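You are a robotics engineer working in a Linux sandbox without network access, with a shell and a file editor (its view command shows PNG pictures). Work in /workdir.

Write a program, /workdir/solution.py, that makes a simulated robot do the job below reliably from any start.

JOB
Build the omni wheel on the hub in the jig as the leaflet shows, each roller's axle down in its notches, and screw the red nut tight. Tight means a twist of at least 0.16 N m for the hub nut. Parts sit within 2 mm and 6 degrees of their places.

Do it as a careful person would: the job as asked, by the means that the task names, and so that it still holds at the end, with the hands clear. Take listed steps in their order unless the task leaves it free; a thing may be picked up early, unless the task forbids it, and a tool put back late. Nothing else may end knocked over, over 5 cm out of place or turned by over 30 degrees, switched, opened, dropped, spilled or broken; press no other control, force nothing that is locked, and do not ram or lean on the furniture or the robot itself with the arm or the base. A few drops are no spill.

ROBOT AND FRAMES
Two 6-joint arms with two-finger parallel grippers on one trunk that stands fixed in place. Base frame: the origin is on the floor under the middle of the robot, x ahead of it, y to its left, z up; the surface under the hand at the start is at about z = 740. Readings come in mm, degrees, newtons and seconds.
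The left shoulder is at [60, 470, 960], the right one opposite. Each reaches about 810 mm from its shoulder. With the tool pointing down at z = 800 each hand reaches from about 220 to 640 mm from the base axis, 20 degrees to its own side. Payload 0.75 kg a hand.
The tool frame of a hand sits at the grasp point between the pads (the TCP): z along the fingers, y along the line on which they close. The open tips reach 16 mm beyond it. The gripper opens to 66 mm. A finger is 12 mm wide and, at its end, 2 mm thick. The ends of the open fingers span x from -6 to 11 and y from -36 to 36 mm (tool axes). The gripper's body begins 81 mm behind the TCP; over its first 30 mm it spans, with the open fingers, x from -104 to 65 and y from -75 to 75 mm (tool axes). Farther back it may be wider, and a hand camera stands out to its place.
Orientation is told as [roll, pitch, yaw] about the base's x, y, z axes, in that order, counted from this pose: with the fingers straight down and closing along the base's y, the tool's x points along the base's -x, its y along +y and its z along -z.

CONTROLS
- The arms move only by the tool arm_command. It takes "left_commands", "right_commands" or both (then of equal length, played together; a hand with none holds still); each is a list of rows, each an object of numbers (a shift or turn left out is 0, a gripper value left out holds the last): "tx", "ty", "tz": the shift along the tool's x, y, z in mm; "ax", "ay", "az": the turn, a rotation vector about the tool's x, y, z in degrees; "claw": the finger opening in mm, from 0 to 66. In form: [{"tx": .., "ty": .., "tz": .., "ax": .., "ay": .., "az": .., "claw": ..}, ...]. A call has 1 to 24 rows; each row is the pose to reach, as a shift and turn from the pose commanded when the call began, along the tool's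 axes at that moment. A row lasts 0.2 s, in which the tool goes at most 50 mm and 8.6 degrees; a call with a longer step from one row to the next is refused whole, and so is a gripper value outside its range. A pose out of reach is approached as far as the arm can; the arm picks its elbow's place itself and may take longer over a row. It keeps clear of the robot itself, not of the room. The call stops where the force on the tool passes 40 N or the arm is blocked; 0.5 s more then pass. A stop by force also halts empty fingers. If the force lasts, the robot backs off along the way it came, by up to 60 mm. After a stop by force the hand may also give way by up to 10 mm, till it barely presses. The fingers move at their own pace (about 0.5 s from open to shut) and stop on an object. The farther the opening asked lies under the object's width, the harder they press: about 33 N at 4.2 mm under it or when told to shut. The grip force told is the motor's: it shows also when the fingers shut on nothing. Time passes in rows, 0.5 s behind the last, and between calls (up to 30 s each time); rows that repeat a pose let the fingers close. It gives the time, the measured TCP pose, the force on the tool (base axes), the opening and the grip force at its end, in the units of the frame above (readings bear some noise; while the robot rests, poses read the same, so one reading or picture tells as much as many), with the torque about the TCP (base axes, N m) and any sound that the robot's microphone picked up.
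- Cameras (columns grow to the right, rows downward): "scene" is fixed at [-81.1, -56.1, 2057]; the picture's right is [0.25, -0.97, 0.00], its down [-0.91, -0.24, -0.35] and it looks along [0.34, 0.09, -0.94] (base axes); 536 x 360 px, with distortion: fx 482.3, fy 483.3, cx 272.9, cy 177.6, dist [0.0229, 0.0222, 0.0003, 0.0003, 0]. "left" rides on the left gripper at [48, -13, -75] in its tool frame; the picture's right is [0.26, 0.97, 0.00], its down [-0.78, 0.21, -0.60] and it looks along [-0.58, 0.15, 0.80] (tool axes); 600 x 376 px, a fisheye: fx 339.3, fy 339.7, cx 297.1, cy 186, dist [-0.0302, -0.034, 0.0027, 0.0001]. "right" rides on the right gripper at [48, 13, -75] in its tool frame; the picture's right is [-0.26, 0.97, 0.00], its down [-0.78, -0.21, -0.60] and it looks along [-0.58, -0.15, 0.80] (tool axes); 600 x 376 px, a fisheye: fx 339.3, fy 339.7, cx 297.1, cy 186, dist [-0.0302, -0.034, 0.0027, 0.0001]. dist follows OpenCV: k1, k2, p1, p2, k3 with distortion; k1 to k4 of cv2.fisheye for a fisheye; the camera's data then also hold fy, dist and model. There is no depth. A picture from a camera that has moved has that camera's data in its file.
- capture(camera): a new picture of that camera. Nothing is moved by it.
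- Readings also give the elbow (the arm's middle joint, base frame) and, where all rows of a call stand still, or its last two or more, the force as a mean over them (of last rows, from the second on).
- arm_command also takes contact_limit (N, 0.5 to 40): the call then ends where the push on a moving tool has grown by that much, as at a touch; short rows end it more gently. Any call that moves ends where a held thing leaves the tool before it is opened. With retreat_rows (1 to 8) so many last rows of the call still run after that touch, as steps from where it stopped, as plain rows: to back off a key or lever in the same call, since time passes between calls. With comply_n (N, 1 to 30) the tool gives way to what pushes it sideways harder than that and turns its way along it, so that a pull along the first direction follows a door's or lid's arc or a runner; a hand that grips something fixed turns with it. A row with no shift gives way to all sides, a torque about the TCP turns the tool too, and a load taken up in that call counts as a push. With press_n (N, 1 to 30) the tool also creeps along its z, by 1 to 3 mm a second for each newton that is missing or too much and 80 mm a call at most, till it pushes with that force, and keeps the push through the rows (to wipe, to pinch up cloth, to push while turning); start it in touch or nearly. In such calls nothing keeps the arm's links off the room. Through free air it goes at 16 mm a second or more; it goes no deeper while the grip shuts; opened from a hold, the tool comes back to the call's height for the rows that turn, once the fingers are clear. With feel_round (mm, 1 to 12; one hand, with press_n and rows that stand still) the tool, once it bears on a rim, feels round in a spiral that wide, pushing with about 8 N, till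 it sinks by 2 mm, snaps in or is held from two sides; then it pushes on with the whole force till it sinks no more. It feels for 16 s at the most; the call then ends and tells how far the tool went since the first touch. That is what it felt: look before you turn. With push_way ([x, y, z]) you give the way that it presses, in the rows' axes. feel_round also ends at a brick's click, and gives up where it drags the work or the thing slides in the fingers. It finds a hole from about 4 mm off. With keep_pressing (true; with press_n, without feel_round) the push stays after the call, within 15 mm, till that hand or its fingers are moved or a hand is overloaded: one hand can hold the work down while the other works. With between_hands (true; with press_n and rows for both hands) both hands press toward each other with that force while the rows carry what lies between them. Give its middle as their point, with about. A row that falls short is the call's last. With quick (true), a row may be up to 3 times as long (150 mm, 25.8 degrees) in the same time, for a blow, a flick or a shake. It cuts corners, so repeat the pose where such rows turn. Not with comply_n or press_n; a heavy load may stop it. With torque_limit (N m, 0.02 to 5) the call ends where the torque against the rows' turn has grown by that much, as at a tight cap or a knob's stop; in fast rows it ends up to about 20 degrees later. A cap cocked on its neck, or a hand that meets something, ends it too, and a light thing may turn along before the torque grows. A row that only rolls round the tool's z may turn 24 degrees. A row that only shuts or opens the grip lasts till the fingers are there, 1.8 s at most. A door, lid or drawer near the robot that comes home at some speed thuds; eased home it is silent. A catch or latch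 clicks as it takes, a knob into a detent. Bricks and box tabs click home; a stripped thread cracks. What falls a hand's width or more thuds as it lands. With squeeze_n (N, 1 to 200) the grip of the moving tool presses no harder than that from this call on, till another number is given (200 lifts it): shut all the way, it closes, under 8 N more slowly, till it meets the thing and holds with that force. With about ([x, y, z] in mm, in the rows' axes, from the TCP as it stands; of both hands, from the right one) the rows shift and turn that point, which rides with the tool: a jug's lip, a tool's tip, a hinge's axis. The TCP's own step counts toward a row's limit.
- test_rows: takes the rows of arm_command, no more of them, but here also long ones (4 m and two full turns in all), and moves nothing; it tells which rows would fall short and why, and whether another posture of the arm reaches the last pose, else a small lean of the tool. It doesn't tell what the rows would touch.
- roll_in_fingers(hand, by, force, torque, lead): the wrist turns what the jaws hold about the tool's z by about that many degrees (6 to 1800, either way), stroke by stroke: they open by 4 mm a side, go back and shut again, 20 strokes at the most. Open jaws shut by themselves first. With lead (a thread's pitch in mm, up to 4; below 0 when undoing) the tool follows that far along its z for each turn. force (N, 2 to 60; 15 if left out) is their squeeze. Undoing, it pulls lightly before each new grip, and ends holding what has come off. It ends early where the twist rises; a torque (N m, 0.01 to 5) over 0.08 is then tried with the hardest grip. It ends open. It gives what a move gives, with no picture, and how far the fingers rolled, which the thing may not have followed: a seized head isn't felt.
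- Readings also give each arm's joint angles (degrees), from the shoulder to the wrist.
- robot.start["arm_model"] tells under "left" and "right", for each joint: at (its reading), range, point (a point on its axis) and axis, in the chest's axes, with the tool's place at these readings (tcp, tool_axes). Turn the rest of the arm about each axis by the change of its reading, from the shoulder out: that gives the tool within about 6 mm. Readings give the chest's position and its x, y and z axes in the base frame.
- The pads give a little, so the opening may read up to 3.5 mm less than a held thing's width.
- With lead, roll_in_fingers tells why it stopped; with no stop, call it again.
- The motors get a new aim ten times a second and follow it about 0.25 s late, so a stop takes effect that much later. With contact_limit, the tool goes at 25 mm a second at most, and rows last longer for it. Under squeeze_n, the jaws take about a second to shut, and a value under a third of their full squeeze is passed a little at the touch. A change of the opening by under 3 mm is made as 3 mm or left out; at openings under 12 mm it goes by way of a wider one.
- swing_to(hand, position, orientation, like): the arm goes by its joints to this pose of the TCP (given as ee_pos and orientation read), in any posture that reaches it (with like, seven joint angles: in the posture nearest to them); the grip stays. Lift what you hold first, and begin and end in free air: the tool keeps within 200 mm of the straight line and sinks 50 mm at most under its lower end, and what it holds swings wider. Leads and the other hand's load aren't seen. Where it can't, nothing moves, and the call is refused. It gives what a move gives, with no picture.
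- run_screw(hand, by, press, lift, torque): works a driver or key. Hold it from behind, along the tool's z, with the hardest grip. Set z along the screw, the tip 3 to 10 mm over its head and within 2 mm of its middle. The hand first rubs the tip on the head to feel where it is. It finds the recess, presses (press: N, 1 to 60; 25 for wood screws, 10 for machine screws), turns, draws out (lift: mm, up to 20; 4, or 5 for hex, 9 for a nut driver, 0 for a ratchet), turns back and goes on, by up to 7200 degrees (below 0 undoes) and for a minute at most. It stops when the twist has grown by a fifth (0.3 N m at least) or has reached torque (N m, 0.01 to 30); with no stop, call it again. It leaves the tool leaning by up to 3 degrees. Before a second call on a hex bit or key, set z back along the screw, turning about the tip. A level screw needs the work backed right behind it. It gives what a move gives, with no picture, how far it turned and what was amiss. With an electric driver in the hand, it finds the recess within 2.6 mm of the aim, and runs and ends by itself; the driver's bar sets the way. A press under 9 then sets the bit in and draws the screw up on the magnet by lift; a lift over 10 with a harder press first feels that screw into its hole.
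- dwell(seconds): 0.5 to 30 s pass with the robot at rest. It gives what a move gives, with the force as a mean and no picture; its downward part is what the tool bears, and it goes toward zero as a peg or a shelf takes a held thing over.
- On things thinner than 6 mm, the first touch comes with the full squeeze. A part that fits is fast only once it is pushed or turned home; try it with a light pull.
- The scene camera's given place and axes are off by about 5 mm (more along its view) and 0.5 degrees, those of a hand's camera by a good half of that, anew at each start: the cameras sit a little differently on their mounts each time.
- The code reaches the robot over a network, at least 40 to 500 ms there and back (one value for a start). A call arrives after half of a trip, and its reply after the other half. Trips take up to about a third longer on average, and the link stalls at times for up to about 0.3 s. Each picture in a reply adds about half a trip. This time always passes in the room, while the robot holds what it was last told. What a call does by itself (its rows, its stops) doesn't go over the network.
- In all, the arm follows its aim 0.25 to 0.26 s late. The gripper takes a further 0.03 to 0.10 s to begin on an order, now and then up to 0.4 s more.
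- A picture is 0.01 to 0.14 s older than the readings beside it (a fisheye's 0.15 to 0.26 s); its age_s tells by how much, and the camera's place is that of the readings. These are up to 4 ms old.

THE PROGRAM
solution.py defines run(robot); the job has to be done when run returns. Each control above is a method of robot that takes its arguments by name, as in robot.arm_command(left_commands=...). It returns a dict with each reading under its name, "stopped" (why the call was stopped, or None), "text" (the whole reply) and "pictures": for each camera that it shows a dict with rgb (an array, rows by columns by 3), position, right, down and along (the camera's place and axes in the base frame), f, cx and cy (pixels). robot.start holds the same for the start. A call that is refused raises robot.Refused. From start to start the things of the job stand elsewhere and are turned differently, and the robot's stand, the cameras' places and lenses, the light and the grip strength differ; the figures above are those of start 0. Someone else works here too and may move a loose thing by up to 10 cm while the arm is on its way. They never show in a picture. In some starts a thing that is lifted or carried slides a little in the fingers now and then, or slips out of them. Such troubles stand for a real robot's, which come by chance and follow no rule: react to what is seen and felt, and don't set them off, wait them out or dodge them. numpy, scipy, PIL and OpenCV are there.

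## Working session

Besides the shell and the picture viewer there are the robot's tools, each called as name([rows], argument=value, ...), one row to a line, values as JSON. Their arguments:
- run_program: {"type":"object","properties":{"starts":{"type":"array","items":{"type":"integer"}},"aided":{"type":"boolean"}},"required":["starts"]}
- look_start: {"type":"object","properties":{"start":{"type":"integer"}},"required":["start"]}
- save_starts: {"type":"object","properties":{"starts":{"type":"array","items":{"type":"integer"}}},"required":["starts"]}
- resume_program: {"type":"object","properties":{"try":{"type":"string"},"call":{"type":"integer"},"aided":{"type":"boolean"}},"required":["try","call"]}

Start 0 reads:
time_s: 0.0
left_ee_pos: [324.8, 140.2, 1057.7]
left_orientation: [0.8, 0.6, -0.2]
left_force: [-0.2, -0.2, -0.5]
left_wrist_torque: [-0.04, 0.0, 0.0]
left_gripper_width: 66.0
left_gripper_force: 0.0
left_joint angles: [51.3, 13.3, 0.0, 73.0, 0.0, 94.7, 51.1]
left_elbow: [138.9, 371.1, 1237.8]
right_ee_pos: [323.5, -139.5, 1026.3]
right_orientation: [-0.6, 0.6, 0.3]
right_force: [0.5, 1.2, -0.2]
right_wrist_torque: [0.02, -0.04, 0.0]
right_gripper_width: 66.0
right_gripper_force: 0.0
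right_joint angles: [51.4, 13.2, 0.0, 79.2, 0.1, 88.5, 51.1]
right_elbow: [138.9, -371.0, 1239.1]
chest position: [-0.2, -0.0, 959.9]
chest axes: [[1.0, 0.0, 0.0], [0.0, 1.0, 0.0], [0.0, 0.0, 1.0]]
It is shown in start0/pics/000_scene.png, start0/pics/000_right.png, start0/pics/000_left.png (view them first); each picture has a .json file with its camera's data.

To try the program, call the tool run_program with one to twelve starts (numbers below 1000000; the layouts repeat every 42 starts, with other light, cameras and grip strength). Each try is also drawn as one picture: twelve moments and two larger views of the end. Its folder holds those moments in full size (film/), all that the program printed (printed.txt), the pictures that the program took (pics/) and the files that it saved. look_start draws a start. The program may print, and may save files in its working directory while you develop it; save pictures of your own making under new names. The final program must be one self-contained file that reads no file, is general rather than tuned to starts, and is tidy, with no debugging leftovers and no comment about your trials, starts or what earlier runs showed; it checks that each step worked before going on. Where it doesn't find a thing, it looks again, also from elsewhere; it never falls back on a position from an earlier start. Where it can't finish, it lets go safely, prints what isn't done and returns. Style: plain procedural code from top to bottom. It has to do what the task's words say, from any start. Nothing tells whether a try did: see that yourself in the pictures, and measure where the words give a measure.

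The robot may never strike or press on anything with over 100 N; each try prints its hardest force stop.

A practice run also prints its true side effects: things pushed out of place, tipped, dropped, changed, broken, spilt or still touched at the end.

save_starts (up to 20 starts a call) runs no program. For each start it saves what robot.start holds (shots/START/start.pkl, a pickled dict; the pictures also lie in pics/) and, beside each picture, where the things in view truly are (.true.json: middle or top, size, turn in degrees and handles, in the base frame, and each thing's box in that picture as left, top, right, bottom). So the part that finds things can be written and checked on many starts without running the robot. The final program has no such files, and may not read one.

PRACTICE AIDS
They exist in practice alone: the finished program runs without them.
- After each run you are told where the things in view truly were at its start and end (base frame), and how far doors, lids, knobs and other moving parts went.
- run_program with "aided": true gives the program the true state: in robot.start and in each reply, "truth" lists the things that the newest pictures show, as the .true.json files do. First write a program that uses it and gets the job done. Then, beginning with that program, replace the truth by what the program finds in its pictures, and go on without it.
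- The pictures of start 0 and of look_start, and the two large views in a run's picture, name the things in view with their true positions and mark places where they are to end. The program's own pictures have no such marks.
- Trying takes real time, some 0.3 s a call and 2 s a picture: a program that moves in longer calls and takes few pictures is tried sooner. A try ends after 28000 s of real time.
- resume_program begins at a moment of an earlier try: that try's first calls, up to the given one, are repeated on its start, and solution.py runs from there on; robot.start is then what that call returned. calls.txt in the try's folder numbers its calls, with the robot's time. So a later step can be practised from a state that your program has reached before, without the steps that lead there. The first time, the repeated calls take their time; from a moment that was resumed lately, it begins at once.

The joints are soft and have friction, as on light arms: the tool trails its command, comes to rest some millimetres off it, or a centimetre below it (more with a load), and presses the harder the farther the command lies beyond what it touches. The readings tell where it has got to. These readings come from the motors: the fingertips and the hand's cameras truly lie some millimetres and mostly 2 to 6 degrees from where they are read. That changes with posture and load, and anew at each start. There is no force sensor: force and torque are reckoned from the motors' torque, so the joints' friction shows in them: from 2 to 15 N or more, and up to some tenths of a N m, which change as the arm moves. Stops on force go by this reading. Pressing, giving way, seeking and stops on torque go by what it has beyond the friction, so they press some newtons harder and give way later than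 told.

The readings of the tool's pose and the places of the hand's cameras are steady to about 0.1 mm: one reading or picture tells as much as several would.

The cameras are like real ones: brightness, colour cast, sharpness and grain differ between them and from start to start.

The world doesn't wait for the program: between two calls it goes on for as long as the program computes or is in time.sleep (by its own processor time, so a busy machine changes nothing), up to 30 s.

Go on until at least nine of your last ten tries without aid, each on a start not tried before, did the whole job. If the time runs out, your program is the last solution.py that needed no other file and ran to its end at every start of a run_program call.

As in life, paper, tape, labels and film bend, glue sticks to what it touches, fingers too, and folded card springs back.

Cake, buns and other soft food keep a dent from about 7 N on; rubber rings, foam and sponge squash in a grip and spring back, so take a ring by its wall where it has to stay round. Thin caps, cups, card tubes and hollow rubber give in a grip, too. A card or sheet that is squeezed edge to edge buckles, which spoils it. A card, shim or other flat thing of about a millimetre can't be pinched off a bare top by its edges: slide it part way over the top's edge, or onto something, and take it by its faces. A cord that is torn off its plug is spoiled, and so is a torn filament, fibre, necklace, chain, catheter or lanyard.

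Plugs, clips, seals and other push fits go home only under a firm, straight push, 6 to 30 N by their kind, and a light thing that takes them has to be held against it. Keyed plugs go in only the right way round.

```bash
cd /workdir; ls -laR . | head -50; cat start0/pics/*.json; nproc; free -g; python3 -V
```

```text
.:
total 16
drwxr-xr-x  4 agent agent 4096 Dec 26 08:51 .
drwxr-xr-x 22 root  root  4096 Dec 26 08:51 ..
drwxr-xr-x  2 agent agent 4096 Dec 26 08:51 pics
drwxr-xr-x  3 agent agent 4096 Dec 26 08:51 start0

./pics:
total 8
drwxr-xr-x 2 agent agent 4096 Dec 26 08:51 .
drwxr-xr-x 4 agent agent 4096 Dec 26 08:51 ..

./start0:
total 12
drwxr-xr-x 3 agent agent 4096 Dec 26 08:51 .
drwxr-xr-x 4 agent agent 4096 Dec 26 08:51 ..
drwxr-xr-x 2 agent agent 4096 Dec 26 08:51 pics

./start0/pics:
total 1024
drwxr-xr-x 2 agent agent   4096 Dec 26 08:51 .
drwxr-xr-x 3 agent agent   4096 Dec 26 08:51 ..
-rw-r--r-- 1 agent agent    270 Jan  1  1970 000_left.json
-rw-r--r-- 1 agent agent 362957 Jan  1  1970 000_left.png
-rw-r--r-- 1 agent agent    272 Jan  1  1970 000_right.json
-rw-r--r-- 1 agent agent 332905 Jan  1  1970 000_right.png
-rw-r--r-- 1 agent agent    273 Jan  1  1970 000_scene.json
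-rw-r--r-- 1 agent agent 327387 Jan  1  1970 000_scene.png
{"position": [276.9, 126.0, 1132.6], "right": [-0.2525, 0.9675, 0.0168], "down": [0.7824, 0.194, 0.5918], "along": [0.5693, 0.1626, -0.8059], "f": 339.3, "cx": 297.1, "cy": 186.0, "fy": 339.7, "dist": [-0.0302, -0.034, 0.0027, 0.0001], "model": "fisheye", "age_s": 0.17}{"position": [275.6, -127.2, 1101.6], "right": [0.2515, 0.9678, -0.013], "down": [0.7833, -0.1957, 0.59], "along": [0.5684, -0.1586, -0.8074], "f": 339.3, "cx": 297.1, "cy": 186.0, "fy": 339.7, "dist": [-0.0302, -0.034, 0.0027, 0.0001], "model": "fisheye", "age_s": 0.224}{"position": [-81.1, -56.1, 2057.0], "right": [0.2535, -0.9673, 0.0], "down": [-0.9066, -0.2376, -0.3487], "along": [0.3373, 0.0884, -0.9372], "f": 482.3, "cx": 272.9, "cy": 177.6, "fy": 483.3, "dist": [0.0229, 0.0222, 0.0003, 0.0003, 0], "model": "radial", "age_s": 0.084}2
               total        used        free      shared  buff/cache   available
Mem:               3           0           3           0           0           3
Swap:              0           0           0
Python 3.13.15
```

View /workdir/start0/pics/000_scene.png

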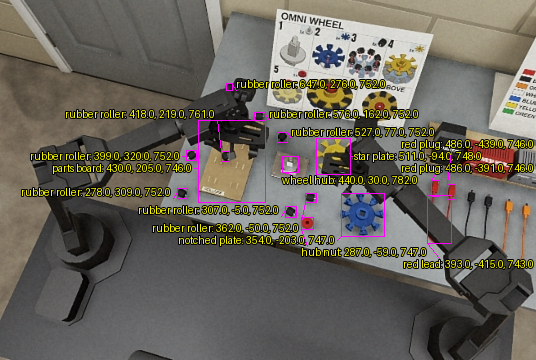

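View /workdir/start0/pics/000_right.png

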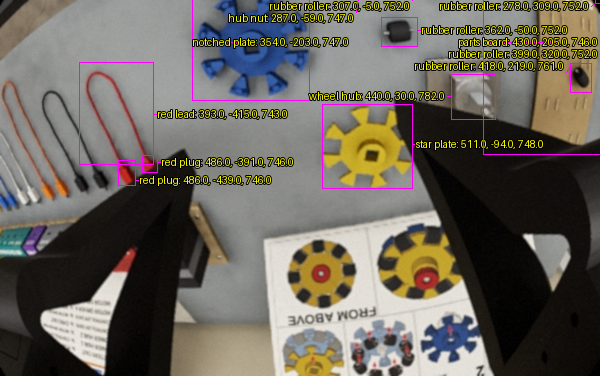

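View /workdir/start0/pics/000_left.png

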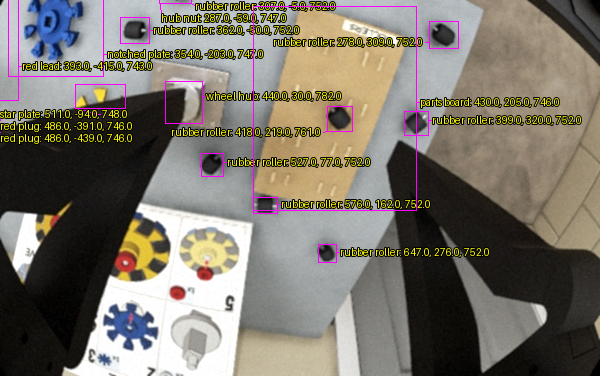

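save_starts(starts=[0,1,2,3,4,5,6,7,8,9,10,11,12,13,14,15,16,17,18,19])

```text
shots/0: start.pkl, pics/000_scene.true.json, pics/000_right.true.json, pics/000_left.true.json
shots/1: start.pkl, pics/000_scene.true.json, pics/000_right.true.json, pics/000_left.true.json
shots/2: start.pkl, pics/000_scene.true.json, pics/000_right.true.json, pics/000_left.true.json
shots/3: start.pkl, pics/000_scene.true.json, pics/000_right.true.json, pics/000_left.true.json
shots/4: start.pkl, pics/000_scene.true.json, pics/000_right.true.json, pics/000_left.true.json
shots/5: start.pkl, pics/000_scene.true.json, pics/000_right.true.json, pics/000_left.true.json
shots/6: start.pkl, pics/000_scene.true.json, pics/000_right.true.json, pics/000_left.true.json
shots/7: start.pkl, pics/000_scene.true.json, pics/000_right.true.json, pics/000_left.true.json
shots/8: start.pkl, pics/000_scene.true.json, pics/000_right.true.json, pics/000_left.true.json
shots/9: start.pkl, pics/000_scene.true.json, pics/000_right.true.json, pics/000_left.true.json
shots/10: start.pkl, pics/000_scene.true.json, pics/000_right.true.json, pics/000_left.true.json
shots/11: start.pkl, pics/000_scene.true.json, pics/000_right.true.json, pics/000_left.true.json
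shots/12: start.pkl, pics/000_scene.true.json, pics/000_right.true.json, pics/000_left.true.json
shots/13: start.pkl, pics/000_scene.true.json, pics/000_right.true.json, pics/000_left.true.json
shots/14: start.pkl, pics/000_scene.true.json, pics/000_right.true.json, pics/000_left.true.json
shots/15: start.pkl, pics/000_scene.true.json, pics/000_right.true.json, pics/000_left.true.json
shots/16: start.pkl, pics/000_scene.true.json, pics/000_right.true.json, pics/000_left.true.json
shots/17: start.pkl, pics/000_scene.true.json, pics/000_right.true.json, pics/000_left.true.json
shots/18: start.pkl, pics/000_scene.true.json, pics/000_right.true.json, pics/000_left.true.json
shots/19: start.pkl, pics/000_scene.true.json, pics/000_right.true.json, pics/000_left.true.json
```

look_start(start=1)

```text
time_s: 0.0
left_ee_pos: [317.2, 154.4, 1047.0]
left_orientation: [0.6, 0.7, -0.2]
left_force: [-0.7, 0.7, -0.2]
left_wrist_torque: [0.01, 0.0, -0.02]
left_gripper_width: 65.9
left_gripper_force: 0.0
left_joint angles: [50.7, 9.9, 0.0, 79.9, 0.2, 91.1, 50.5]
left_elbow: [130.0, 385.0, 1245.1]
right_ee_pos: [386.9, -154.2, 976.0]
right_orientation: [-0.6, 0.6, 0.2]
right_force: [0.0, 0.2, -0.4]
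right_wrist_torque: [-0.02, 0.01, 0.01]
right_gripper_width: 65.9
right_gripper_force: 0.1
right_joint angles: [44.0, 20.5, 0.0, 78.0, 0.0, 82.4, 43.7]
right_elbow: [176.0, -358.2, 1220.0]
chest position: [-0.0, 0.2, 959.9]
chest axes: [[1.0, 0.0, 0.0], [0.0, 1.0, 0.0], [0.0, 0.0, 1.0]]
pictures: runs/002_start1/pics/000_scene.png, runs/002_start1/pics/000_right.png, runs/002_start1/pics/000_left.png
```

```bash
cd /workdir; ls -R shots/0; cat shots/0/pics/000_scene.true.json; echo; python3 -c "
import pickle
d=pickle.load(open('shots/0/start.pkl','rb'))
for k,v in d.items():
    if k=='pictures':
        for c,p in v.items(): print(c,{a:(b if a!='rgb' else b.shape) for a,b in p.items()})
    else: print(k,':',v)
"; pip list 2>/dev/null
```

```text
shots/0:
pics
start.pkl

shots/0/pics:
000_left.json
000_left.png
000_left.true.json
000_right.json
000_right.png
000_right.true.json
000_scene.json
000_scene.png
000_scene.true.json
{"time_s": 0.0, "things": [{"name": "notched plate", "centre": [354.0, -203.0, 747.0], "size": [117.0, 117.0, 15.0], "yaw": -7.0, "tilt": 0, "foot_top_z": [740.0, 755.0], "box": [341, 193, 384, 236]}, {"name": "star plate", "centre": [511.0, -94.0, 748.0], "size": [117.0, 117.0, 17.0], "yaw": 75.0, "tilt": 0, "foot_top_z": [740.0, 757.0], "box": [316, 138, 350, 174]}, {"name": "rubber roller", "centre": [399.0, 320.0, 752.0], "size": [24.0, 33.0, 24.0], "yaw": -122.0, "tilt": 0, "foot_top_z": [740.0, 764.0], "box": [186, 150, 196, 160]}, {"name": "rubber roller", "centre": [576.0, 162.0, 752.0], "size": [24.0, 33.0, 24.0], "yaw": 13.0, "tilt": 56, "foot_top_z": [735.0, 768.0], "box": [254, 112, 265, 120]}, {"name": "rubber roller", "centre": [362.0, -50.0, 752.0], "size": [24.0, 33.0, 24.0], "yaw": 2.0, "tilt": 0, "foot_top_z": [740.0, 764.0], "box":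 [305, 193, 316, 202]}, {"name": "rubber roller", "centre": [278.0, 309.0, 752.0], "size": [24.0, 33.0, 24.0], "yaw": -11.0, "tilt": 0, "foot_top_z": [740.0, 764.0], "box": [177, 188, 187, 198]}, {"name": "rubber roller", "centre": [307.0, -5.0, 752.0], "size": [24.0, 33.0, 24.0], "yaw": 162.0, "tilt": 0, "foot_top_z": [740.0, 764.0], "box": [285, 206, 296, 217]}, {"name": "rubber roller", "centre": [418.0, 219.0, 761.0], "size": [24.0, 33.0, 24.0], "yaw": 142.0, "tilt": 0, "foot_top_z": [749.0, 773.0], "box": [221, 151, 229, 161]}, {"name": "rubber roller", "centre": [527.0, 77.0, 752.0], "size": [24.0, 33.0, 24.0], "yaw": 63.0, "tilt": 0, "foot_top_z": [740.0, 764.0], "box": [277, 132, 287, 142]}, {"name": "rubber roller", "centre": [647.0, 276.0, 752.0], "size": [24.0, 33.0, 24.0], "yaw": -48.0, "tilt": 0, "foot_top_z": [740.0, 764.0], "box": [226, 83, 232, 90]}, {"name": "hub nut", "centre": [287.0, -59.0, 747.0], "size": [32.0, 32.0, 15.0], "yaw": -79.0, "tilt": 0, "foot_top_z": [740.0, 755.0], "box": [301, 217, 313, 229]}, {"name": "wheel hub", "centre": [440.0, 30.0, 782.0], "size": [48.0, 48.0, 69.0], "yaw": -90.0, "tilt": 0, "foot_top_z": [747.0, 816.0], "box": [282, 156, 298, 172]}, {"name": "parts board", "centre": [430.0, 205.0, 746.0], "size": [130.0, 260.0, 11.0], "yaw": -90.0, "tilt": 0, "foot_top_z": [740.0, 751.0], "box": [198, 120, 265, 202]}, {"name": "red lead", "centre": [393.0, -415.0, 743.0], "corners": [[337.0, -400.0, 742.0], [334.0, -432.0, 742.0], [466.0, -439.0, 746.0], [466.0, -391.0, 746.0]], "top_z": 746.0, "box": [427, 195, 451, 243]}, {"name": "red plug", "centre": [486.0, -391.0, 746.0], "size": [17.0, 13.0, 45.0], "yaw": -90.0, "tilt": 90, "foot_top_z": [740.0, 753.0], "box": [431, 180, 439, 196]}, {"name": "red plug", "centre": [486.0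, -439.0, 746.0], "size": [17.0, 13.0, 45.0], "yaw": -90.0, "tilt": 90, "foot_top_z": [740.0, 753.0], "box": [447, 184, 455, 199]}]}
stopped : None
text : time_s: 0.0
left_ee_pos: [324.8, 140.2, 1057.7]
left_orientation: [0.8, 0.6, -0.2]
left_force: [-0.2, -0.2, -0.5]
left_wrist_torque: [-0.04, 0.0, 0.0]
left_gripper_width: 66.0
left_gripper_force: 0.0
left_joint angles: [51.3, 13.3, 0.0, 73.0, 0.0, 94.7, 51.1]
left_elbow: [138.9, 371.1, 1237.8]
right_ee_pos: [323.5, -139.5, 1026.3]
right_orientation: [-0.6, 0.6, 0.3]
right_force: [0.5, 1.2, -0.2]
right_wrist_torque: [0.02, -0.04, 0.0]
right_gripper_width: 66.0
right_gripper_force: 0.0
right_joint angles: [51.4, 13.2, 0.0, 79.2, 0.1, 88.5, 51.1]
right_elbow: [138.9, -371.0, 1239.1]
chest position: [-0.2, -0.0, 959.9]
chest axes: [[1.0, 0.0, 0.0], [0.0, 1.0, 0.0], [0.0, 0.0, 1.0]]
time_s : 0.0
left_ee_pos : [324.8, 140.2, 1057.7]
left_orientation : [0.8, 0.6, -0.2]
left_force : [-0.2, -0.2, -0.5]
left_wrist_torque : [-0.04, 0.0, 0.0]
left_gripper_width : 66.0
left_gripper_force : 0.0
left_joint angles : [51.3, 13.3, 0.0, 73.0, 0.0, 94.7, 51.1]
left_elbow : [138.9, 371.1, 1237.8]
right_ee_pos : [323.5, -139.5, 1026.3]
right_orientation : [-0.6, 0.6, 0.3]
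right_force : [0.5, 1.2, -0.2]
right_wrist_torque : [0.02, -0.04, 0.0]
right_gripper_width : 66.0
right_gripper_force : 0.0
right_joint angles : [51.4, 13.2, 0.0, 79.2, 0.1, 88.5, 51.1]
right_elbow : [138.9, -371.0, 1239.1]
chest position : [-0.2, -0.0, 959.9]
chest axes : [[1.0, 0.0, 0.0], [0.0, 1.0, 0.0], [0.0, 0.0, 1.0]]
scene {'position': array([ -81.1,  -56.1, 2057. ]), 'right': array([ 0.2535, -0.9673,  0.    ]), 'down': array([-0.9066, -0.2376, -0.3487]), 'along': array([ 0.3373,  0.0884, -0.9372]), 'f': 482.3, 'cx': 272.9, 'cy': 177.6, 'fy': 483.3, 'dist': array([0.0229, 0.0222, 0.0003, 0.0003, 0.    ]), 'model': 'radial', 'age_s': 0.084, 'rgb': (360, 536, 3)}
right {'position': array([ 275.6, -127.2, 1101.6]), 'right': array([ 0.2515,  0.9678, -0.013 ]), 'down': array([ 0.7833, -0.1957,  0.59  ]), 'along': array([ 0.5684, -0.1586, -0.8074]), 'f': 339.3, 'cx': 297.1, 'cy': 186.0, 'fy': 339.7, 'dist': array([-0.0302, -0.034 ,  0.0027,  0.0001]), 'model': 'fisheye', 'age_s': 0.224, 'rgb': (376, 600, 3)}
left {'position': array([ 276.9,  126. , 1132.6]), 'right': array([-0.2525,  0.9675,  0.0168]), 'down': array([0.7824, 0.194 , 0.5918]), 'along': array([ 0.5693,  0.1626, -0.8059]), 'f': 339.3, 'cx': 297.1, 'cy': 186.0, 'fy': 339.7, 'dist': array([-0.0302, -0.034 ,  0.0027,  0.0001]), 'model': 'fisheye', 'age_s': 0.17, 'rgb': (376, 600, 3)}
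arm_model : {'left': {'at': [51.29, 13.32, 0.0, 73.01, -0.03, 94.71, 51.06], 'range': [[-175.0, 175.0], [-104.0, 70.0], [0.0, 0.0], [2.0, 178.0], [-175.0, 175.0], [-105.0, 126.0], [-175.0, 175.0]], 'point': [[60.0, 470.0, -48.0], [60.0, 470.0, 0.0], [60.0, 470.0, 0.0], [139.5, 370.9, 278.2], [264.3, 215.1, 291.0], [326.7, 137.3, 297.4], [325.5, 138.8, 192.7]], 'axis': [[0.0, 0.0, -1.0], [0.7803, 0.6254, 0.0], [0.0, 0.0, 0.0], [0.7803, 0.6254, 0.0], [-0.6241, 0.7787, -0.0641], [0.7803, 0.6254, 0.0005], [0.0109, -0.0144, 0.9998]], 'slides': [False, False, False, False, False, False, False], 'tcp': [324.6, 140.1, 97.7], 'tool_axes': [[-0.9999, 0.0031, 0.0102], [0.0033, 0.9999, 0.0144], [-0.0101, 0.0144, -0.9998]]}, 'right': {'at': [51.39, 13.16, 0.0, 79.23, 0.13, 88.55, 51.07], 'range': [[-175.0, 175.0], [-104.0, 70.0], [0.0, 0.0], [2.0, 178.0], [-175.0, 175.0], [-105.0, 126.0], [-175.0, 175.0]], 'point': [[60.0, -470.0, -48.0], [60.0, -470.0, 0.0], [60.0, -470.0, 0.0], [138.8, -371.3, 278.6], [263.5, -215.2, 270.2], [325.8, -137.1, 266.1], [324.6, -138.3, 161.3]], 'axis': [[0.0, 0.0, 1.0], [-0.7814, 0.624, 0.0], [0.0, 0.0, 0.0], [-0.7814, 0.624, 0.0], [0.6235, 0.7807, -0.0417], [-0.7813, 0.6241, 0.0023], [-0.012, -0.0113, -0.9999]], 'slides': [False, False, False, False, False, False, False], 'tcp': [323.5, -139.4, 66.3], 'tool_axes': [[-0.9999, -0.0046, 0.0113], [-0.0047, 0.9999, -0.0113], [-0.0112, -0.0113, -0.9999]]}}
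```

View /workdir/runs/002_start1/pics/000_scene.png

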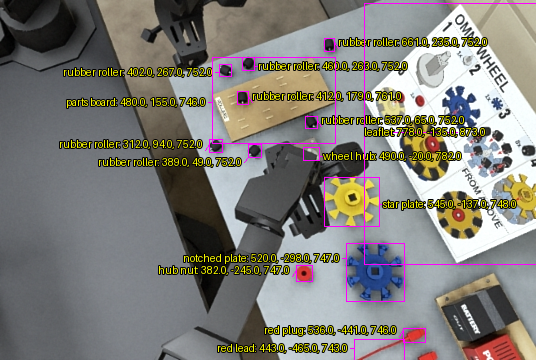

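```bash
cd /workdir; mkdir -p v; cat > mont.py <<'E'
import pickle,sys,numpy as np,cv2
def mont(ims,n):
    h=max(i.shape[0] for i in ims);w=max(i.shape[1] for i in ims)
    R=(len(ims)+n-1)//n
    M=np.zeros((R*h,n*w,3),np.uint8)
    for k,i in enumerate(ims): M[k//n*h:k//n*h+i.shape[0],k%n*w:k%n*w+i.shape[1]]=i
    return M
def save(p,rgb): cv2.imwrite(p,np.ascontiguousarray(rgb[...,::-1]))
if __name__=='__main__':
    for name,rg in (('a',range(0,9)),('b',range(9,18))):
        ims=[]
        for s in rg:
            d=pickle.load(open(f'shots/{s}/start.pkl','rb'))
            im=d['pictures']['scene']['rgb'].copy();cv2.putText(im,str(s),(5,20),0,0.7,(255,0,0),2);ims.append(im)
            p=d['pictures']['scene'];print(s,p['position'],p['along'],p['f'],im.shape,d['pictures']['left']['rgb'].shape,d['pictures']['left']['f'],d['chest position'])
        save(f'v/m{name}.png',mont(ims,3))
E
python3 mont.py
```

```text
0 [ -81.1  -56.1 2057. ] [ 0.3373  0.0884 -0.9372] 482.3 (360, 536, 3) (376, 600, 3) 339.3 [-0.2, -0.0, 959.9]
1 [ 276.5 -332.8 1765.9] [ 0.1195  0.2855 -0.9509] 482.3 (360, 536, 3) (376, 600, 3) 339.3 [-0.0, 0.2, 959.9]
2 [ 109.1 -140.  1761.5] [ 0.2873  0.0529 -0.9564] 465.5 (360, 536, 3) (376, 600, 3) 339.3 [0.2, -0.1, 960.1]
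3 [ 227.2 -105.5 1772.3] [ 0.245   0.1229 -0.9617] 482.3 (360, 536, 3) (376, 600, 3) 339.3 [0.1, -0.1, 960.0]
4 [  80.3  -72.6 1709.4] [ 0.2812 -0.1407 -0.9493] 372.1 (360, 536, 3) (376, 600, 3) 339.3 [0.1, -0.2, 959.9]
5 [ 284.6 -352.6 1757.4] [ 0.1295  0.3455 -0.9295] 411.9 (360, 536, 3) (376, 600, 3) 339.3 [0.1, 0.0, 959.9]
6 [ 158.1  679.6 1496.8] [ 0.3987 -0.5501 -0.7338] 461.8 (360, 536, 3) (376, 600, 3) 339.3 [0.1, 0.1, 959.9]
7 [  53.6 -136.4 2117.6] [ 0.2981  0.1062 -0.9486] 482.3 (360, 536, 3) (376, 600, 3) 339.3 [-0.1, 0.1, 960.1]
8 [ 127.1  -14.4 1768.6] [ 0.1699  0.06   -0.9836] 340.3 (360, 536, 3) (376, 600, 3) 339.3 [0.1, -0.1, 960.0]
9 [ 250.    32.3 1770.3] [ 0.1832 -0.0237 -0.9828] 421.7 (360, 536, 3) (376, 600, 3) 339.3 [0.0, 0.1, 959.9]
10 [ 271.4  -13.7 1757.9] [ 0.206   0.2198 -0.9536] 447.1 (360, 536, 3) (376, 600, 3) 339.3 [0.0, 0.1, 960.0]
11 [ 124.1 -100.3 1747.5] [ 0.2546  0.1883 -0.9485] 432.4 (360, 536, 3) (376, 600, 3) 339.3 [-0.0, 0.1, 959.8]
12 [ 264.7   81.  1777. ] [ 0.2066 -0.0611 -0.9765] 462.5 (360, 536, 3) (376, 600, 3) 339.3 [-0.1, -0.0, 959.9]
13 [ 331.2  -18.9 1784.3] [ 0.1284  0.1073 -0.9859] 412.4 (360, 536, 3) (376, 600, 3) 339.3 [-0.1, -0.0, 960.1]
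14 [ 3.0000e-01 -3.0880e+02  1.7506e+03] [ 0.4027  0.1608 -0.9011] 482.3 (360, 536, 3) (376, 600, 3) 339.3 [0.2, -0.1, 960.1]
15 [  98.    85.2 1766.4] [ 0.2912 -0.0256 -0.9563] 399.2 (360, 536, 3) (376, 600, 3) 339.3 [-0.1, 0.1, 959.9]
16 [ 249.2   57.8 1757.1] [ 0.1611 -0.1565 -0.9745] 416.3 (360, 536, 3) (376, 600, 3) 339.3 [-0.1, 0.0, 960.0]
17 [ 179.6 -130.  1738.9] [ 0.2291  0.0941 -0.9688] 365.0 (360, 536, 3) (376, 600, 3) 339.3 [0.1, 0.1, 959.9]
```

View /workdir/v/ma.png

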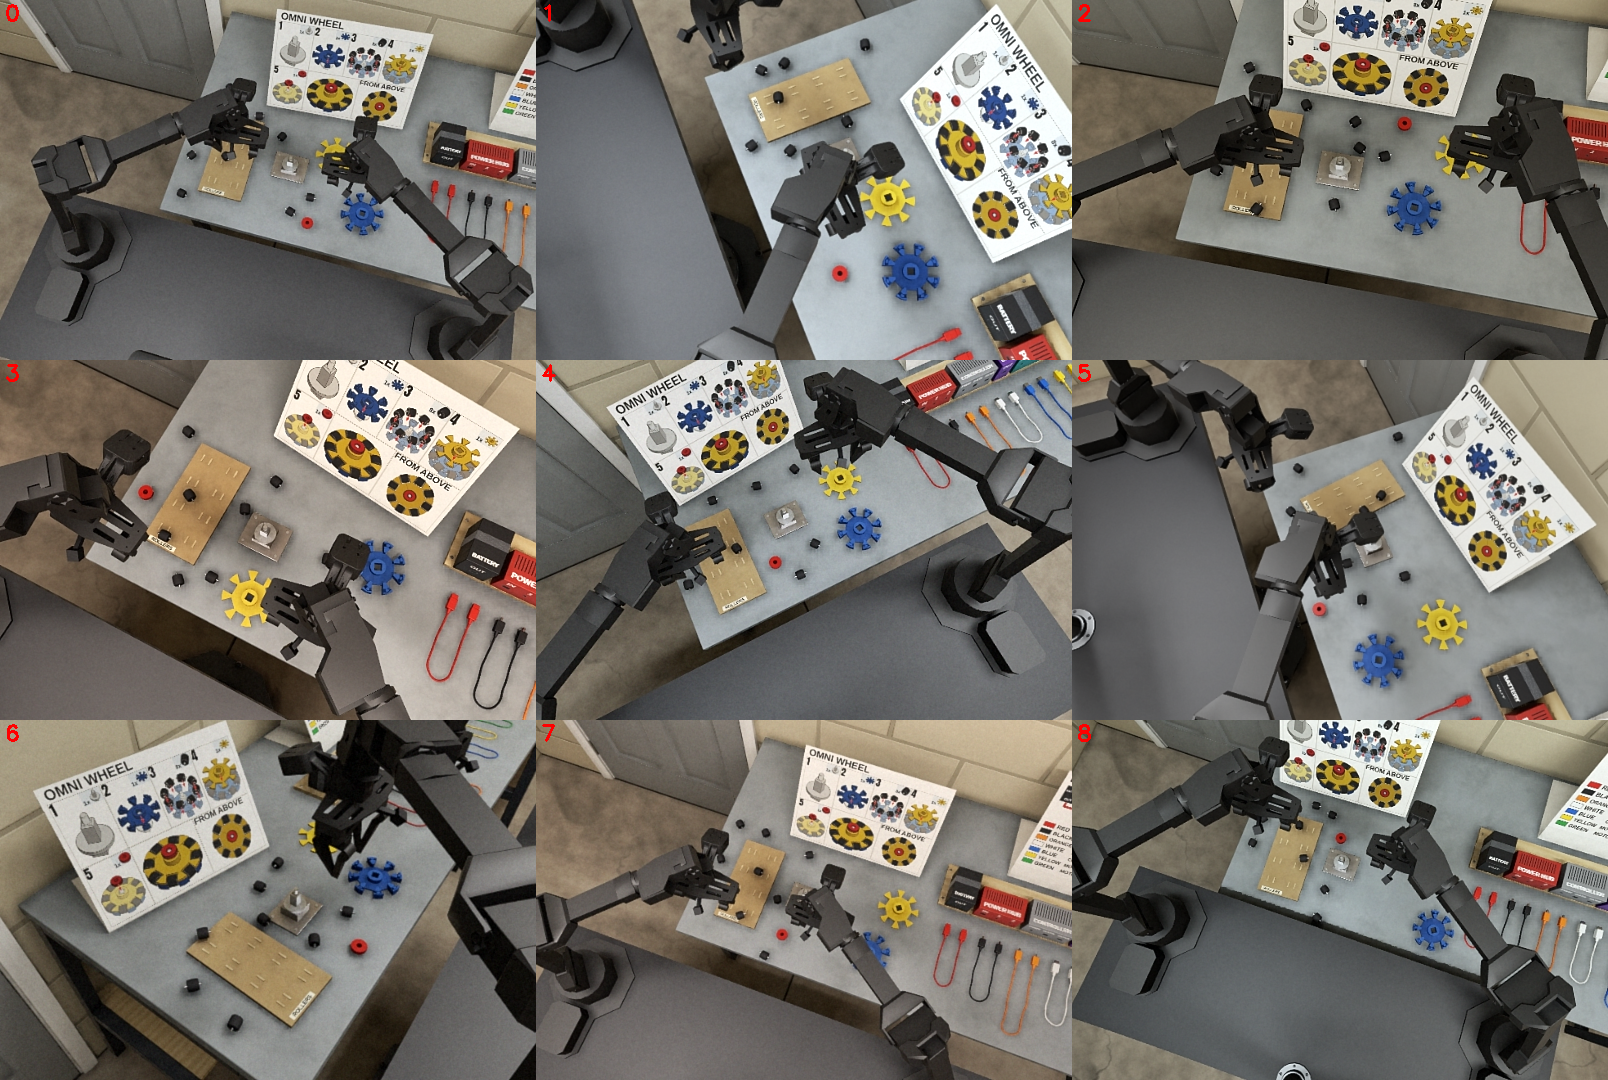

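View /workdir/v/mb.png

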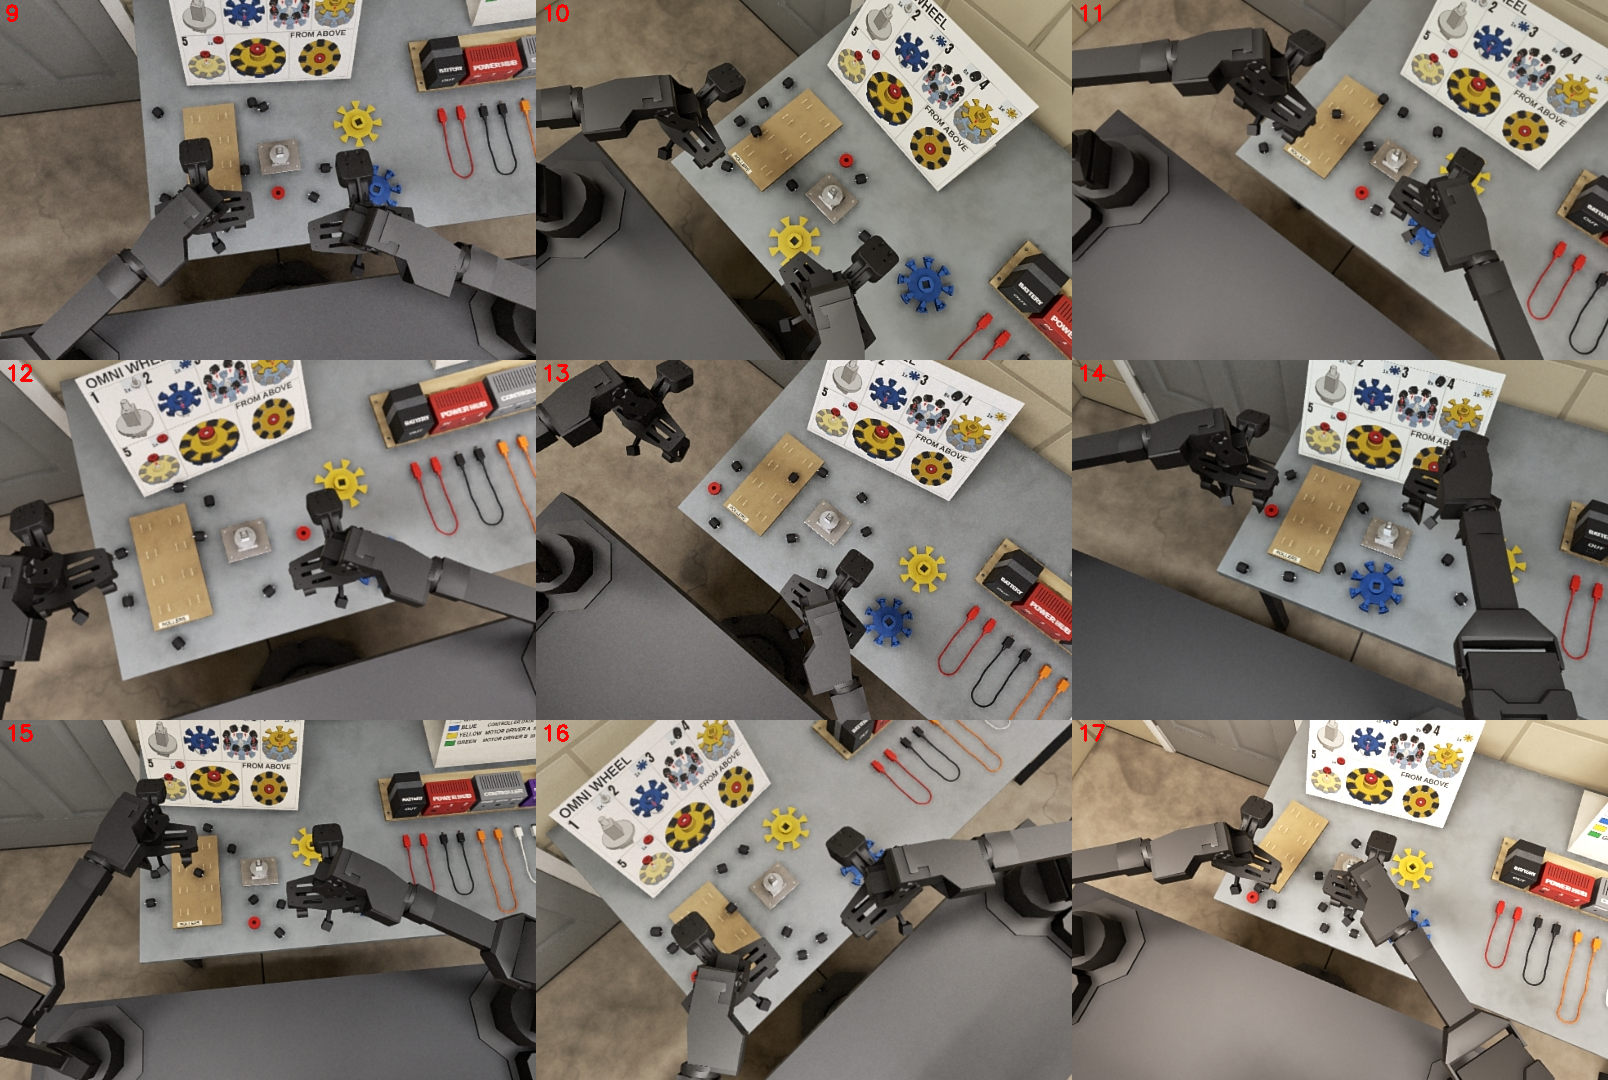

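save_starts(starts=[20,21,22,23,24,25,26,27,28,29,30,31])

```text
shots/20: start.pkl, pics/000_scene.true.json, pics/000_right.true.json, pics/000_left.true.json
shots/21: start.pkl, pics/000_scene.true.json, pics/000_right.true.json, pics/000_left.true.json
shots/22: start.pkl, pics/000_scene.true.json, pics/000_right.true.json, pics/000_left.true.json
shots/23: start.pkl, pics/000_scene.true.json, pics/000_right.true.json, pics/000_left.true.json
shots/24: start.pkl, pics/000_scene.true.json, pics/000_right.true.json, pics/000_left.true.json
shots/25: start.pkl, pics/000_scene.true.json, pics/000_right.true.json, pics/000_left.true.json
shots/26: start.pkl, pics/000_scene.true.json, pics/000_right.true.json, pics/000_left.true.json
shots/27: start.pkl, pics/000_scene.true.json, pics/000_right.true.json, pics/000_left.true.json
shots/28: start.pkl, pics/000_scene.true.json, pics/000_right.true.json, pics/000_left.true.json
shots/29: start.pkl, pics/000_scene.true.json, pics/000_right.true.json, pics/000_left.true.json
shots/30: start.pkl, pics/000_scene.true.json, pics/000_right.true.json, pics/000_left.true.json
shots/31: start.pkl, pics/000_scene.true.json, pics/000_right.true.json, pics/000_left.true.json
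```

```bash
cd /workdir; cat > stats.py <<'E'
import json,glob,numpy as np,pickle
for s in range(32):
    T={}
    for c in ('scene','left','right'):
        for t in json.load(open(f'shots/{s}/pics/000_{c}.true.json'))['things']:
            T[(t['name'],tuple(t['centre']))]=t
    d=pickle.load(open(f'shots/{s}/start.pkl','rb'))
    out=f'{s}: '
    for n in ('wheel hub','notched plate','star plate','hub nut','parts board','leaflet'):
        for k,t in T.items():
            if k[0]==n: out+=f"{n[:5]} {[int(x) for x in t['centre']]} y{int(t['yaw'])} "+(f"tilt{t['tilt']} " if t['tilt'] else '')
    print(out)
    print('     ',[ (*[int(x) for x in t['centre']],int(t['tilt'])) for k,t in T.items() if k[0]=='rubber roller'])
    if s<3: print(set(k[0] for k in T), [t for k,t in T.items() if k[0]=='leaflet'])
E
python3 stats.py
```

```text
0: wheel [440, 30, 782] y-90 notch [354, -203, 747] y-7 star  [511, -94, 748] y75 hub n [287, -59, 747] y-79 parts [430, 205, 746] y-90 
      [(399, 320, 752, 0), (576, 162, 752, 56), (362, -50, 752, 0), (278, 309, 752, 0), (307, -5, 752, 0), (418, 219, 761, 0), (527, 77, 752, 0), (647, 276, 752, 0)]
{'red lead', 'rubber roller', 'red plug', 'star plate', 'hub nut', 'wheel hub', 'parts board', 'notched plate'} []
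1: wheel [490, -20, 782] y-90 notch [520, -298, 747] y67 star  [545, -137, 748] y-95 hub n [382, -245, 747] y71 parts [480, 155, 746] y-90 leafl [778, -135, 873] y-88 
      [(389, 49, 752, 0), (661, 235, 752, 0), (412, 179, 761, 0), (399, -34, 752, 0), (312, 94, 752, 0), (460, 263, 752, 0), (402, 267, 752, 0), (537, 65, 752, 0)]
{'red lead', 'leaflet', 'rubber roller', 'red plug', 'star plate', 'hub nut', 'wheel hub', 'parts board', 'notched plate'} [{'name': 'leaflet', 'centre': [778.0, -135.0, 873.0], 'size': [420.0, 193.0, 265.0], 'yaw': -88.0, 'tilt': 0, 'foot_top_z': [740.0, 1005.0], 'box': [217, 221, 553, 445]}]
2: wheel [440, -70, 782] y-90 notch [381, -249, 747] y-7 star  [529, -341, 748] y81 hub n [578, -200, 747] y79 parts [430, 105, 746] y-90 
      [(356, -72, 752, 0), (584, 38, 752, 0), (388, 206, 752, 0), (657, 196, 752, 0), (562, -85, 752, 0), (499, -106, 752, 0), (489, -165, 752, 0), (313, 94, 761, 0)]
{'red lead', 'rubber roller', 'red plug', 'star plate', 'black plug', 'hub nut', 'wheel hub', 'parts board', 'notched plate'} []
3: wheel [490, 30, 782] y-90 notch [537, -219, 747] y-158 star  [353, -3, 748] y-3 hub n [458, 315, 747] y135 parts [492, 201, 746] y-91 
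      [(524, 98, 752, 0), (317, 151, 752, 0), (614, 66, 752, 0), (494, 221, 761, 0), (355, 90, 752, 0), (632, 303, 752, 0), (504, -115, 752, 34), (388, 223, 761, 0)]
4: wheel [440, -170, 782] y-90 notch [325, -338, 747] y-77 star  [480, -360, 748] y0 hub n [340, -94, 747] y-124 parts [409, 24, 746] y-90 leafl [732, -117, 873] y-82 
      [(417, -17, 761, 0), (339, -211, 752, 0), (565, -257, 752, 0), (281, -138, 752, 0), (565, -139, 752, 0), (482, 134, 752, 0), (386, 132, 752, 0), (579, -10, 752, 0)]
5: wheel [490, -20, 782] y-90 notch [395, -292, 747] y60 star  [572, -269, 748] y-179 hub n [305, -131, 747] y-70 parts [494, 128, 746] y-81 
      [(534, -129, 752, 0), (412, -146, 752, 0), (564, 99, 761, 0), (411, -45, 752, 0), (383, 264, 752, 0), (323, 144, 752, 0), (505, 73, 761, 0), (686, 262, 752, 0)]
6: wheel [490, 130, 782] y-90 notch [398, -59, 747] y-168 star  [570, -114, 748] y-9 hub n [333, 136, 747] y23 parts [474, 283, 746] y-93 
      [(527, 191, 752, 99), (540, 393, 752, 0), (396, 70, 752, 0), (413, 175, 752, 0), (590, 120, 752, 0), (430, 407, 752, 0), (601, 35, 752, 0), (601, 296, 761, 0)]
7: wheel [490, 30, 782] y-90 notch [397, -198, 747] y0 star  [554, -240, 748] y30 hub n [361, 57, 747] y-21 parts [480, 205, 746] y-90 
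      [(649, 222, 752, 0), (287, 82, 752, 0), (518, 192, 761, 16), (625, 68, 752, 0), (650, 309, 752, 0), (520, 318, 752, 0), (371, 192, 761, 0), (457, 108, 752, 0)]
8: wheel [390, 80, 782] y-90 notch [287, -245, 747] y32 star  [489, -96, 748] y-155 hub n [467, 109, 747] y-173 parts [364, 239, 746] y-88 leafl [689, 152, 873] y-88 
      [(366, 195, 761, 56), (530, 160, 752, 0), (461, 244, 761, 11), (362, 364, 752, 0), (297, 102, 752, 0), (209, 95, 752, 0), (543, 218, 752, 0), (448, 361, 752, 0)]
9: wheel [490, -20, 782] y-90 notch [376, -243, 747] y-118 star  [549, -228, 748] y18 hub n [399, -5, 747] y151 parts [515, 144, 746] y-91 
      [(378, -89, 752, 0), (636, 30, 752, 34), (466, 68, 752, 145), (422, 267, 752, 0), (445, -128, 752, 0), (621, 3, 752, 11), (641, 267, 752, 0), (335, 131, 752, 0)]
10: wheel [490, 130, 782] y-90 notch [503, -152, 747] y147 star  [357, 114, 748] y3 hub n [578, 172, 747] y-141 parts [512, 313, 746] y-92 
      [(533, 419, 752, 0), (615, 417, 752, 0), (481, 14, 752, 0), (458, 422, 752, 0), (468, 370, 761, 0), (361, 354, 752, 79), (442, 214, 752, 0), (570, 115, 752, 0)]
11: wheel [490, 30, 782] y-90 notch [401, -140, 747] y124 star  [568, -123, 748] y-84 hub n [376, 47, 747] y-83 parts [480, 205, 746] y-90 
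      [(322, 307, 752, 0), (608, 88, 752, 0), (362, -6, 752, 0), (389, 318, 752, 0), (482, 103, 752, 0), (615, -11, 752, 0), (500, 217, 761, 0), (604, 148, 761, 0)]
12: wheel [490, 80, 782] y-90 notch [364, -190, 747] y15 star  [557, -166, 748] y-6 hub n [468, -48, 747] y128 parts [480, 255, 746] y-90 
      [(525, 177, 753, 43), (598, 136, 752, 0), (312, 275, 752, 0), (427, 360, 752, 0), (649, 195, 752, 169), (365, 61, 752, 0), (534, 352, 752, 0), (400, -25, 752, 0)]
13: wheel [540, 80, 782] y-90 notch [439, -192, 747] y169 star  [599, -180, 748] y177 hub n [419, 365, 747] y-169 parts [530, 255, 746] y-90 
      [(501, 359, 752, 0), (581, -10, 752, 0), (632, 174, 752, 0), (351, 303, 752, 0), (426, 9, 752, 0), (446, 126, 752, 0), (571, 222, 761, 32), (644, 54, 752, 0)]
14: wheel [490, -220, 782] y-90 notch [366, -240, 747] y-166 star  [531, -473, 748] y-15 hub n [450, 57, 747] y-177 parts [480, -45, 746] y-90 leafl [736, -136, 873] y-87 
      [(375, -150, 752, 169), (408, -419, 752, 0), (580, -238, 752, 0), (486, -366, 752, 0), (558, 57, 752, 169), (538, -141, 752, 169), (294, 53, 752, 0), (315, -52, 752, 0)]
15: wheel [490, 80, 782] y-90 notch [398, -192, 747] y-70 star  [552, -75, 748] y90 hub n [345, 105, 747] y-11 parts [480, 255, 746] y-90 leafl [791, 148, 873] y-98 
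      [(311, 41, 752, 0), (562, 151, 752, 169), (495, 244, 761, 0), (506, 362, 752, 0), (408, 102, 752, 0), (425, 376, 752, 0), (632, 214, 752, 0), (388, 30, 752, 0)]
16: wheel [490, -70, 782] y-90 notch [378, -273, 747] y-40 star  [581, -194, 748] y-81 hub n [447, 210, 747] y-77 parts [480, 105, 746] y-90 
      [(315, -2, 752, 0), (609, -4, 752, 0), (609, -76, 752, 0), (515, 45, 761, 0), (540, 211, 752, 0), (313, -64, 752, 0), (381, -13, 752, 0), (597, 214, 752, 0)]
17: wheel [490, -20, 782] y-90 notch [385, -229, 747] y-22 star  [559, -179, 748] y54 hub n [312, 204, 747] y63 parts [490, 183, 746] y-101 
      [(369, -59, 752, 0), (322, -94, 752, 0), (313, 147, 752, 0), (567, -5, 752, 0), (306, -14, 752, 0), (358, 12, 752, 0), (437, 57, 752, 0), (342, 199, 752, 112)]
18: wheel [390, 30, 782] y-90 notch [262, -247, 747] y108 star  [437, -224, 748] y27 hub n [344, -108, 747] y145 parts [380, 205, 746] y-90 leafl [685, 56, 873] y-99 
      [(427, 96, 752, 0), (469, -44, 752, 0), (406, -57, 752, 0), (271, 296, 752, 0), (297, 53, 752, 0), (303, 106, 752, 0), (330, 171, 761, 0), (521, 177, 755, 71)]
19: wheel [390, -20, 782] y-90 notch [318, -191, 747] y-96 star  [474, -242, 748] y-87 hub n [373, -335, 747] y-82 parts [337, 151, 746] y-93 
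      [(390, 249, 752, 169), (510, -62, 752, 0), (300, 214, 761, 11), (342, 120, 761, 79), (317, -11, 752, 0), (514, 123, 752, 0), (449, 83, 761, 11), (515, 258, 752, 0)]
20: wheel [490, -20, 782] y-90 notch [471, -266, 747] y-13 star  [361, -72, 748] y-178 hub n [488, -131, 747] y-14 parts [480, 155, 746] y-90 
      [(312, 258, 752, 0), (510, 50, 752, 0), (681, 190, 752, 0), (574, -59, 752, 0), (572, -160, 752, 0), (555, 111, 761, 0), (354, 141, 761, 0), (553, 258, 752, 0)]
21: wheel [440, 30, 782] y-90 notch [340, -233, 747] y-52 star  [526, -231, 748] y-89 hub n [315, 41, 747] y20 parts [418, 216, 746] y-91 leafl [745, 16, 873] y-81 
      [(414, 112, 752, 0), (579, 223, 752, 0), (574, 113, 752, 0), (254, 201, 752, 124), (321, 331, 752, 0), (531, -28, 752, 0), (452, 300, 752, 0), (511, 108, 752, 0)]
22: wheel [490, -70, 782] y-90 notch [378, -258, 747] y-130 star  [560, -224, 748] y-70 hub n [317, -25, 747] y-25 parts [480, 105, 746] y-90 
      [(310, 185, 752, 0), (617, 208, 752, 0), (586, -23, 752, 0), (429, 4, 752, 0), (389, -43, 752, 0), (630, -113, 752, 0), (602, 94, 761, 0), (328, -87, 752, 0)]
23: wheel [440, -70, 782] y-90 notch [328, -248, 747] y162 star  [510, -334, 748] y-19 hub n [267, -53, 747] y-107 parts [430, 105, 746] y-90 leafl [739, 1, 873] y-82 
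      [(318, -116, 752, 0), (339, -62, 752, 0), (535, 225, 752, 0), (265, 40, 752, 0), (553, 0, 752, 0), (392, 230, 752, 0), (561, -147, 752, 0), (407, -6, 752, 124)]
24: wheel [440, 30, 782] y-90 notch [341, -190, 747] y-112 star  [515, -181, 748] y136 hub n [363, -47, 747] y88 parts [430, 205, 746] y-90 leafl [720, -42, 873] y-93 
      [(560, 73, 752, 0), (263, -63, 752, 0), (528, 302, 752, 0), (549, -60, 752, 0), (324, 64, 752, 0), (274, 84, 752, 0), (548, 16, 752, 0), (457, 102, 752, 0)]
25: wheel [440, -70, 782] y-90 notch [357, -240, 747] y-80 star  [510, -302, 748] y91 hub n [327, -106, 747] y-3 parts [429, 89, 746] y-88 leafl [739, -49, 873] y-81 
      [(535, 14, 754, 29), (320, 33, 761, 0), (276, 229, 752, 0), (473, 218, 752, 0), (266, -41, 752, 0), (525, -105, 752, 0), (523, -44, 752, 0), (509, -173, 752, 0)]
26: wheel [490, -20, 782] y-90 notch [393, -334, 747] y146 star  [565, -216, 748] y-89 hub n [306, 107, 747] y105 parts [480, 155, 746] y-90 leafl [774, 55, 873] y-85 
      [(384, -43, 752, 0), (551, -114, 752, 0), (309, 179, 752, 0), (425, 268, 752, 0), (574, 286, 752, 0), (385, 146, 761, 11), (338, 43, 752, 0), (602, -1, 752, 0)]
27: wheel [540, 30, 782] y-90 notch [416, -123, 747] y-32 star  [632, -135, 748] y159 hub n [438, 41, 747] y-105 parts [543, 203, 746] y-90 
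      [(390, 312, 752, 0), (567, 301, 752, 0), (538, 159, 761, 11), (662, 76, 752, 0), (359, 160, 752, 0), (727, 225, 752, 0), (576, 201, 761, 79), (386, 35, 752, 0)]
28: wheel [490, -20, 782] y-90 notch [405, -195, 747] y-90 star  [579, -158, 748] y26 hub n [315, -8, 747] y145 parts [480, 155, 746] y-90 
      [(446, -95, 752, 0), (328, -104, 752, 0), (535, 263, 752, 0), (591, 272, 752, 0), (548, 122, 761, 0), (399, 44, 752, 0), (469, 265, 752, 0), (401, 216, 761, 0)]
29: wheel [490, 80, 782] y-90 notch [375, -128, 747] y-159 star  [553, -125, 748] y-4 hub n [625, 95, 747] y164 parts [510, 219, 746] y-98 leafl [766, 67, 873] y-90 
      [(372, 347, 752, 0), (295, 183, 752, 0), (450, 214, 761, 0), (517, -15, 752, 0), (539, 363, 752, 0), (313, 310, 752, 0), (618, 170, 761, 0)]
30: wheel [490, -20, 782] y-90 notch [382, -282, 747] y-105 star  [560, -283, 748] y55 hub n [334, -136, 747] y-16 parts [479, 177, 746] y-89 
      [(441, 97, 755, 96), (308, 204, 752, 0), (459, -158, 752, 0), (404, -117, 752, 56), (425, 72, 752, 11), (630, 62, 752, 0), (668, 250, 752, 0), (617, -41, 752, 0)]
31: wheel [440, 30, 782] y-90 notch [357, -169, 747] y85 star  [515, -255, 748] y80 hub n [538, 53, 747] y-98 parts [432, 201, 746] y-91 leafl [738, -69, 873] y-89 
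      [(271, 255, 752, 0), (309, 313, 752, 0), (440, 222, 761, 0), (456, 139, 761, 0), (586, 185, 752, 0), (369, 306, 752, 0), (582, 305, 752, 0), (299, -28, 752, 0)]
```

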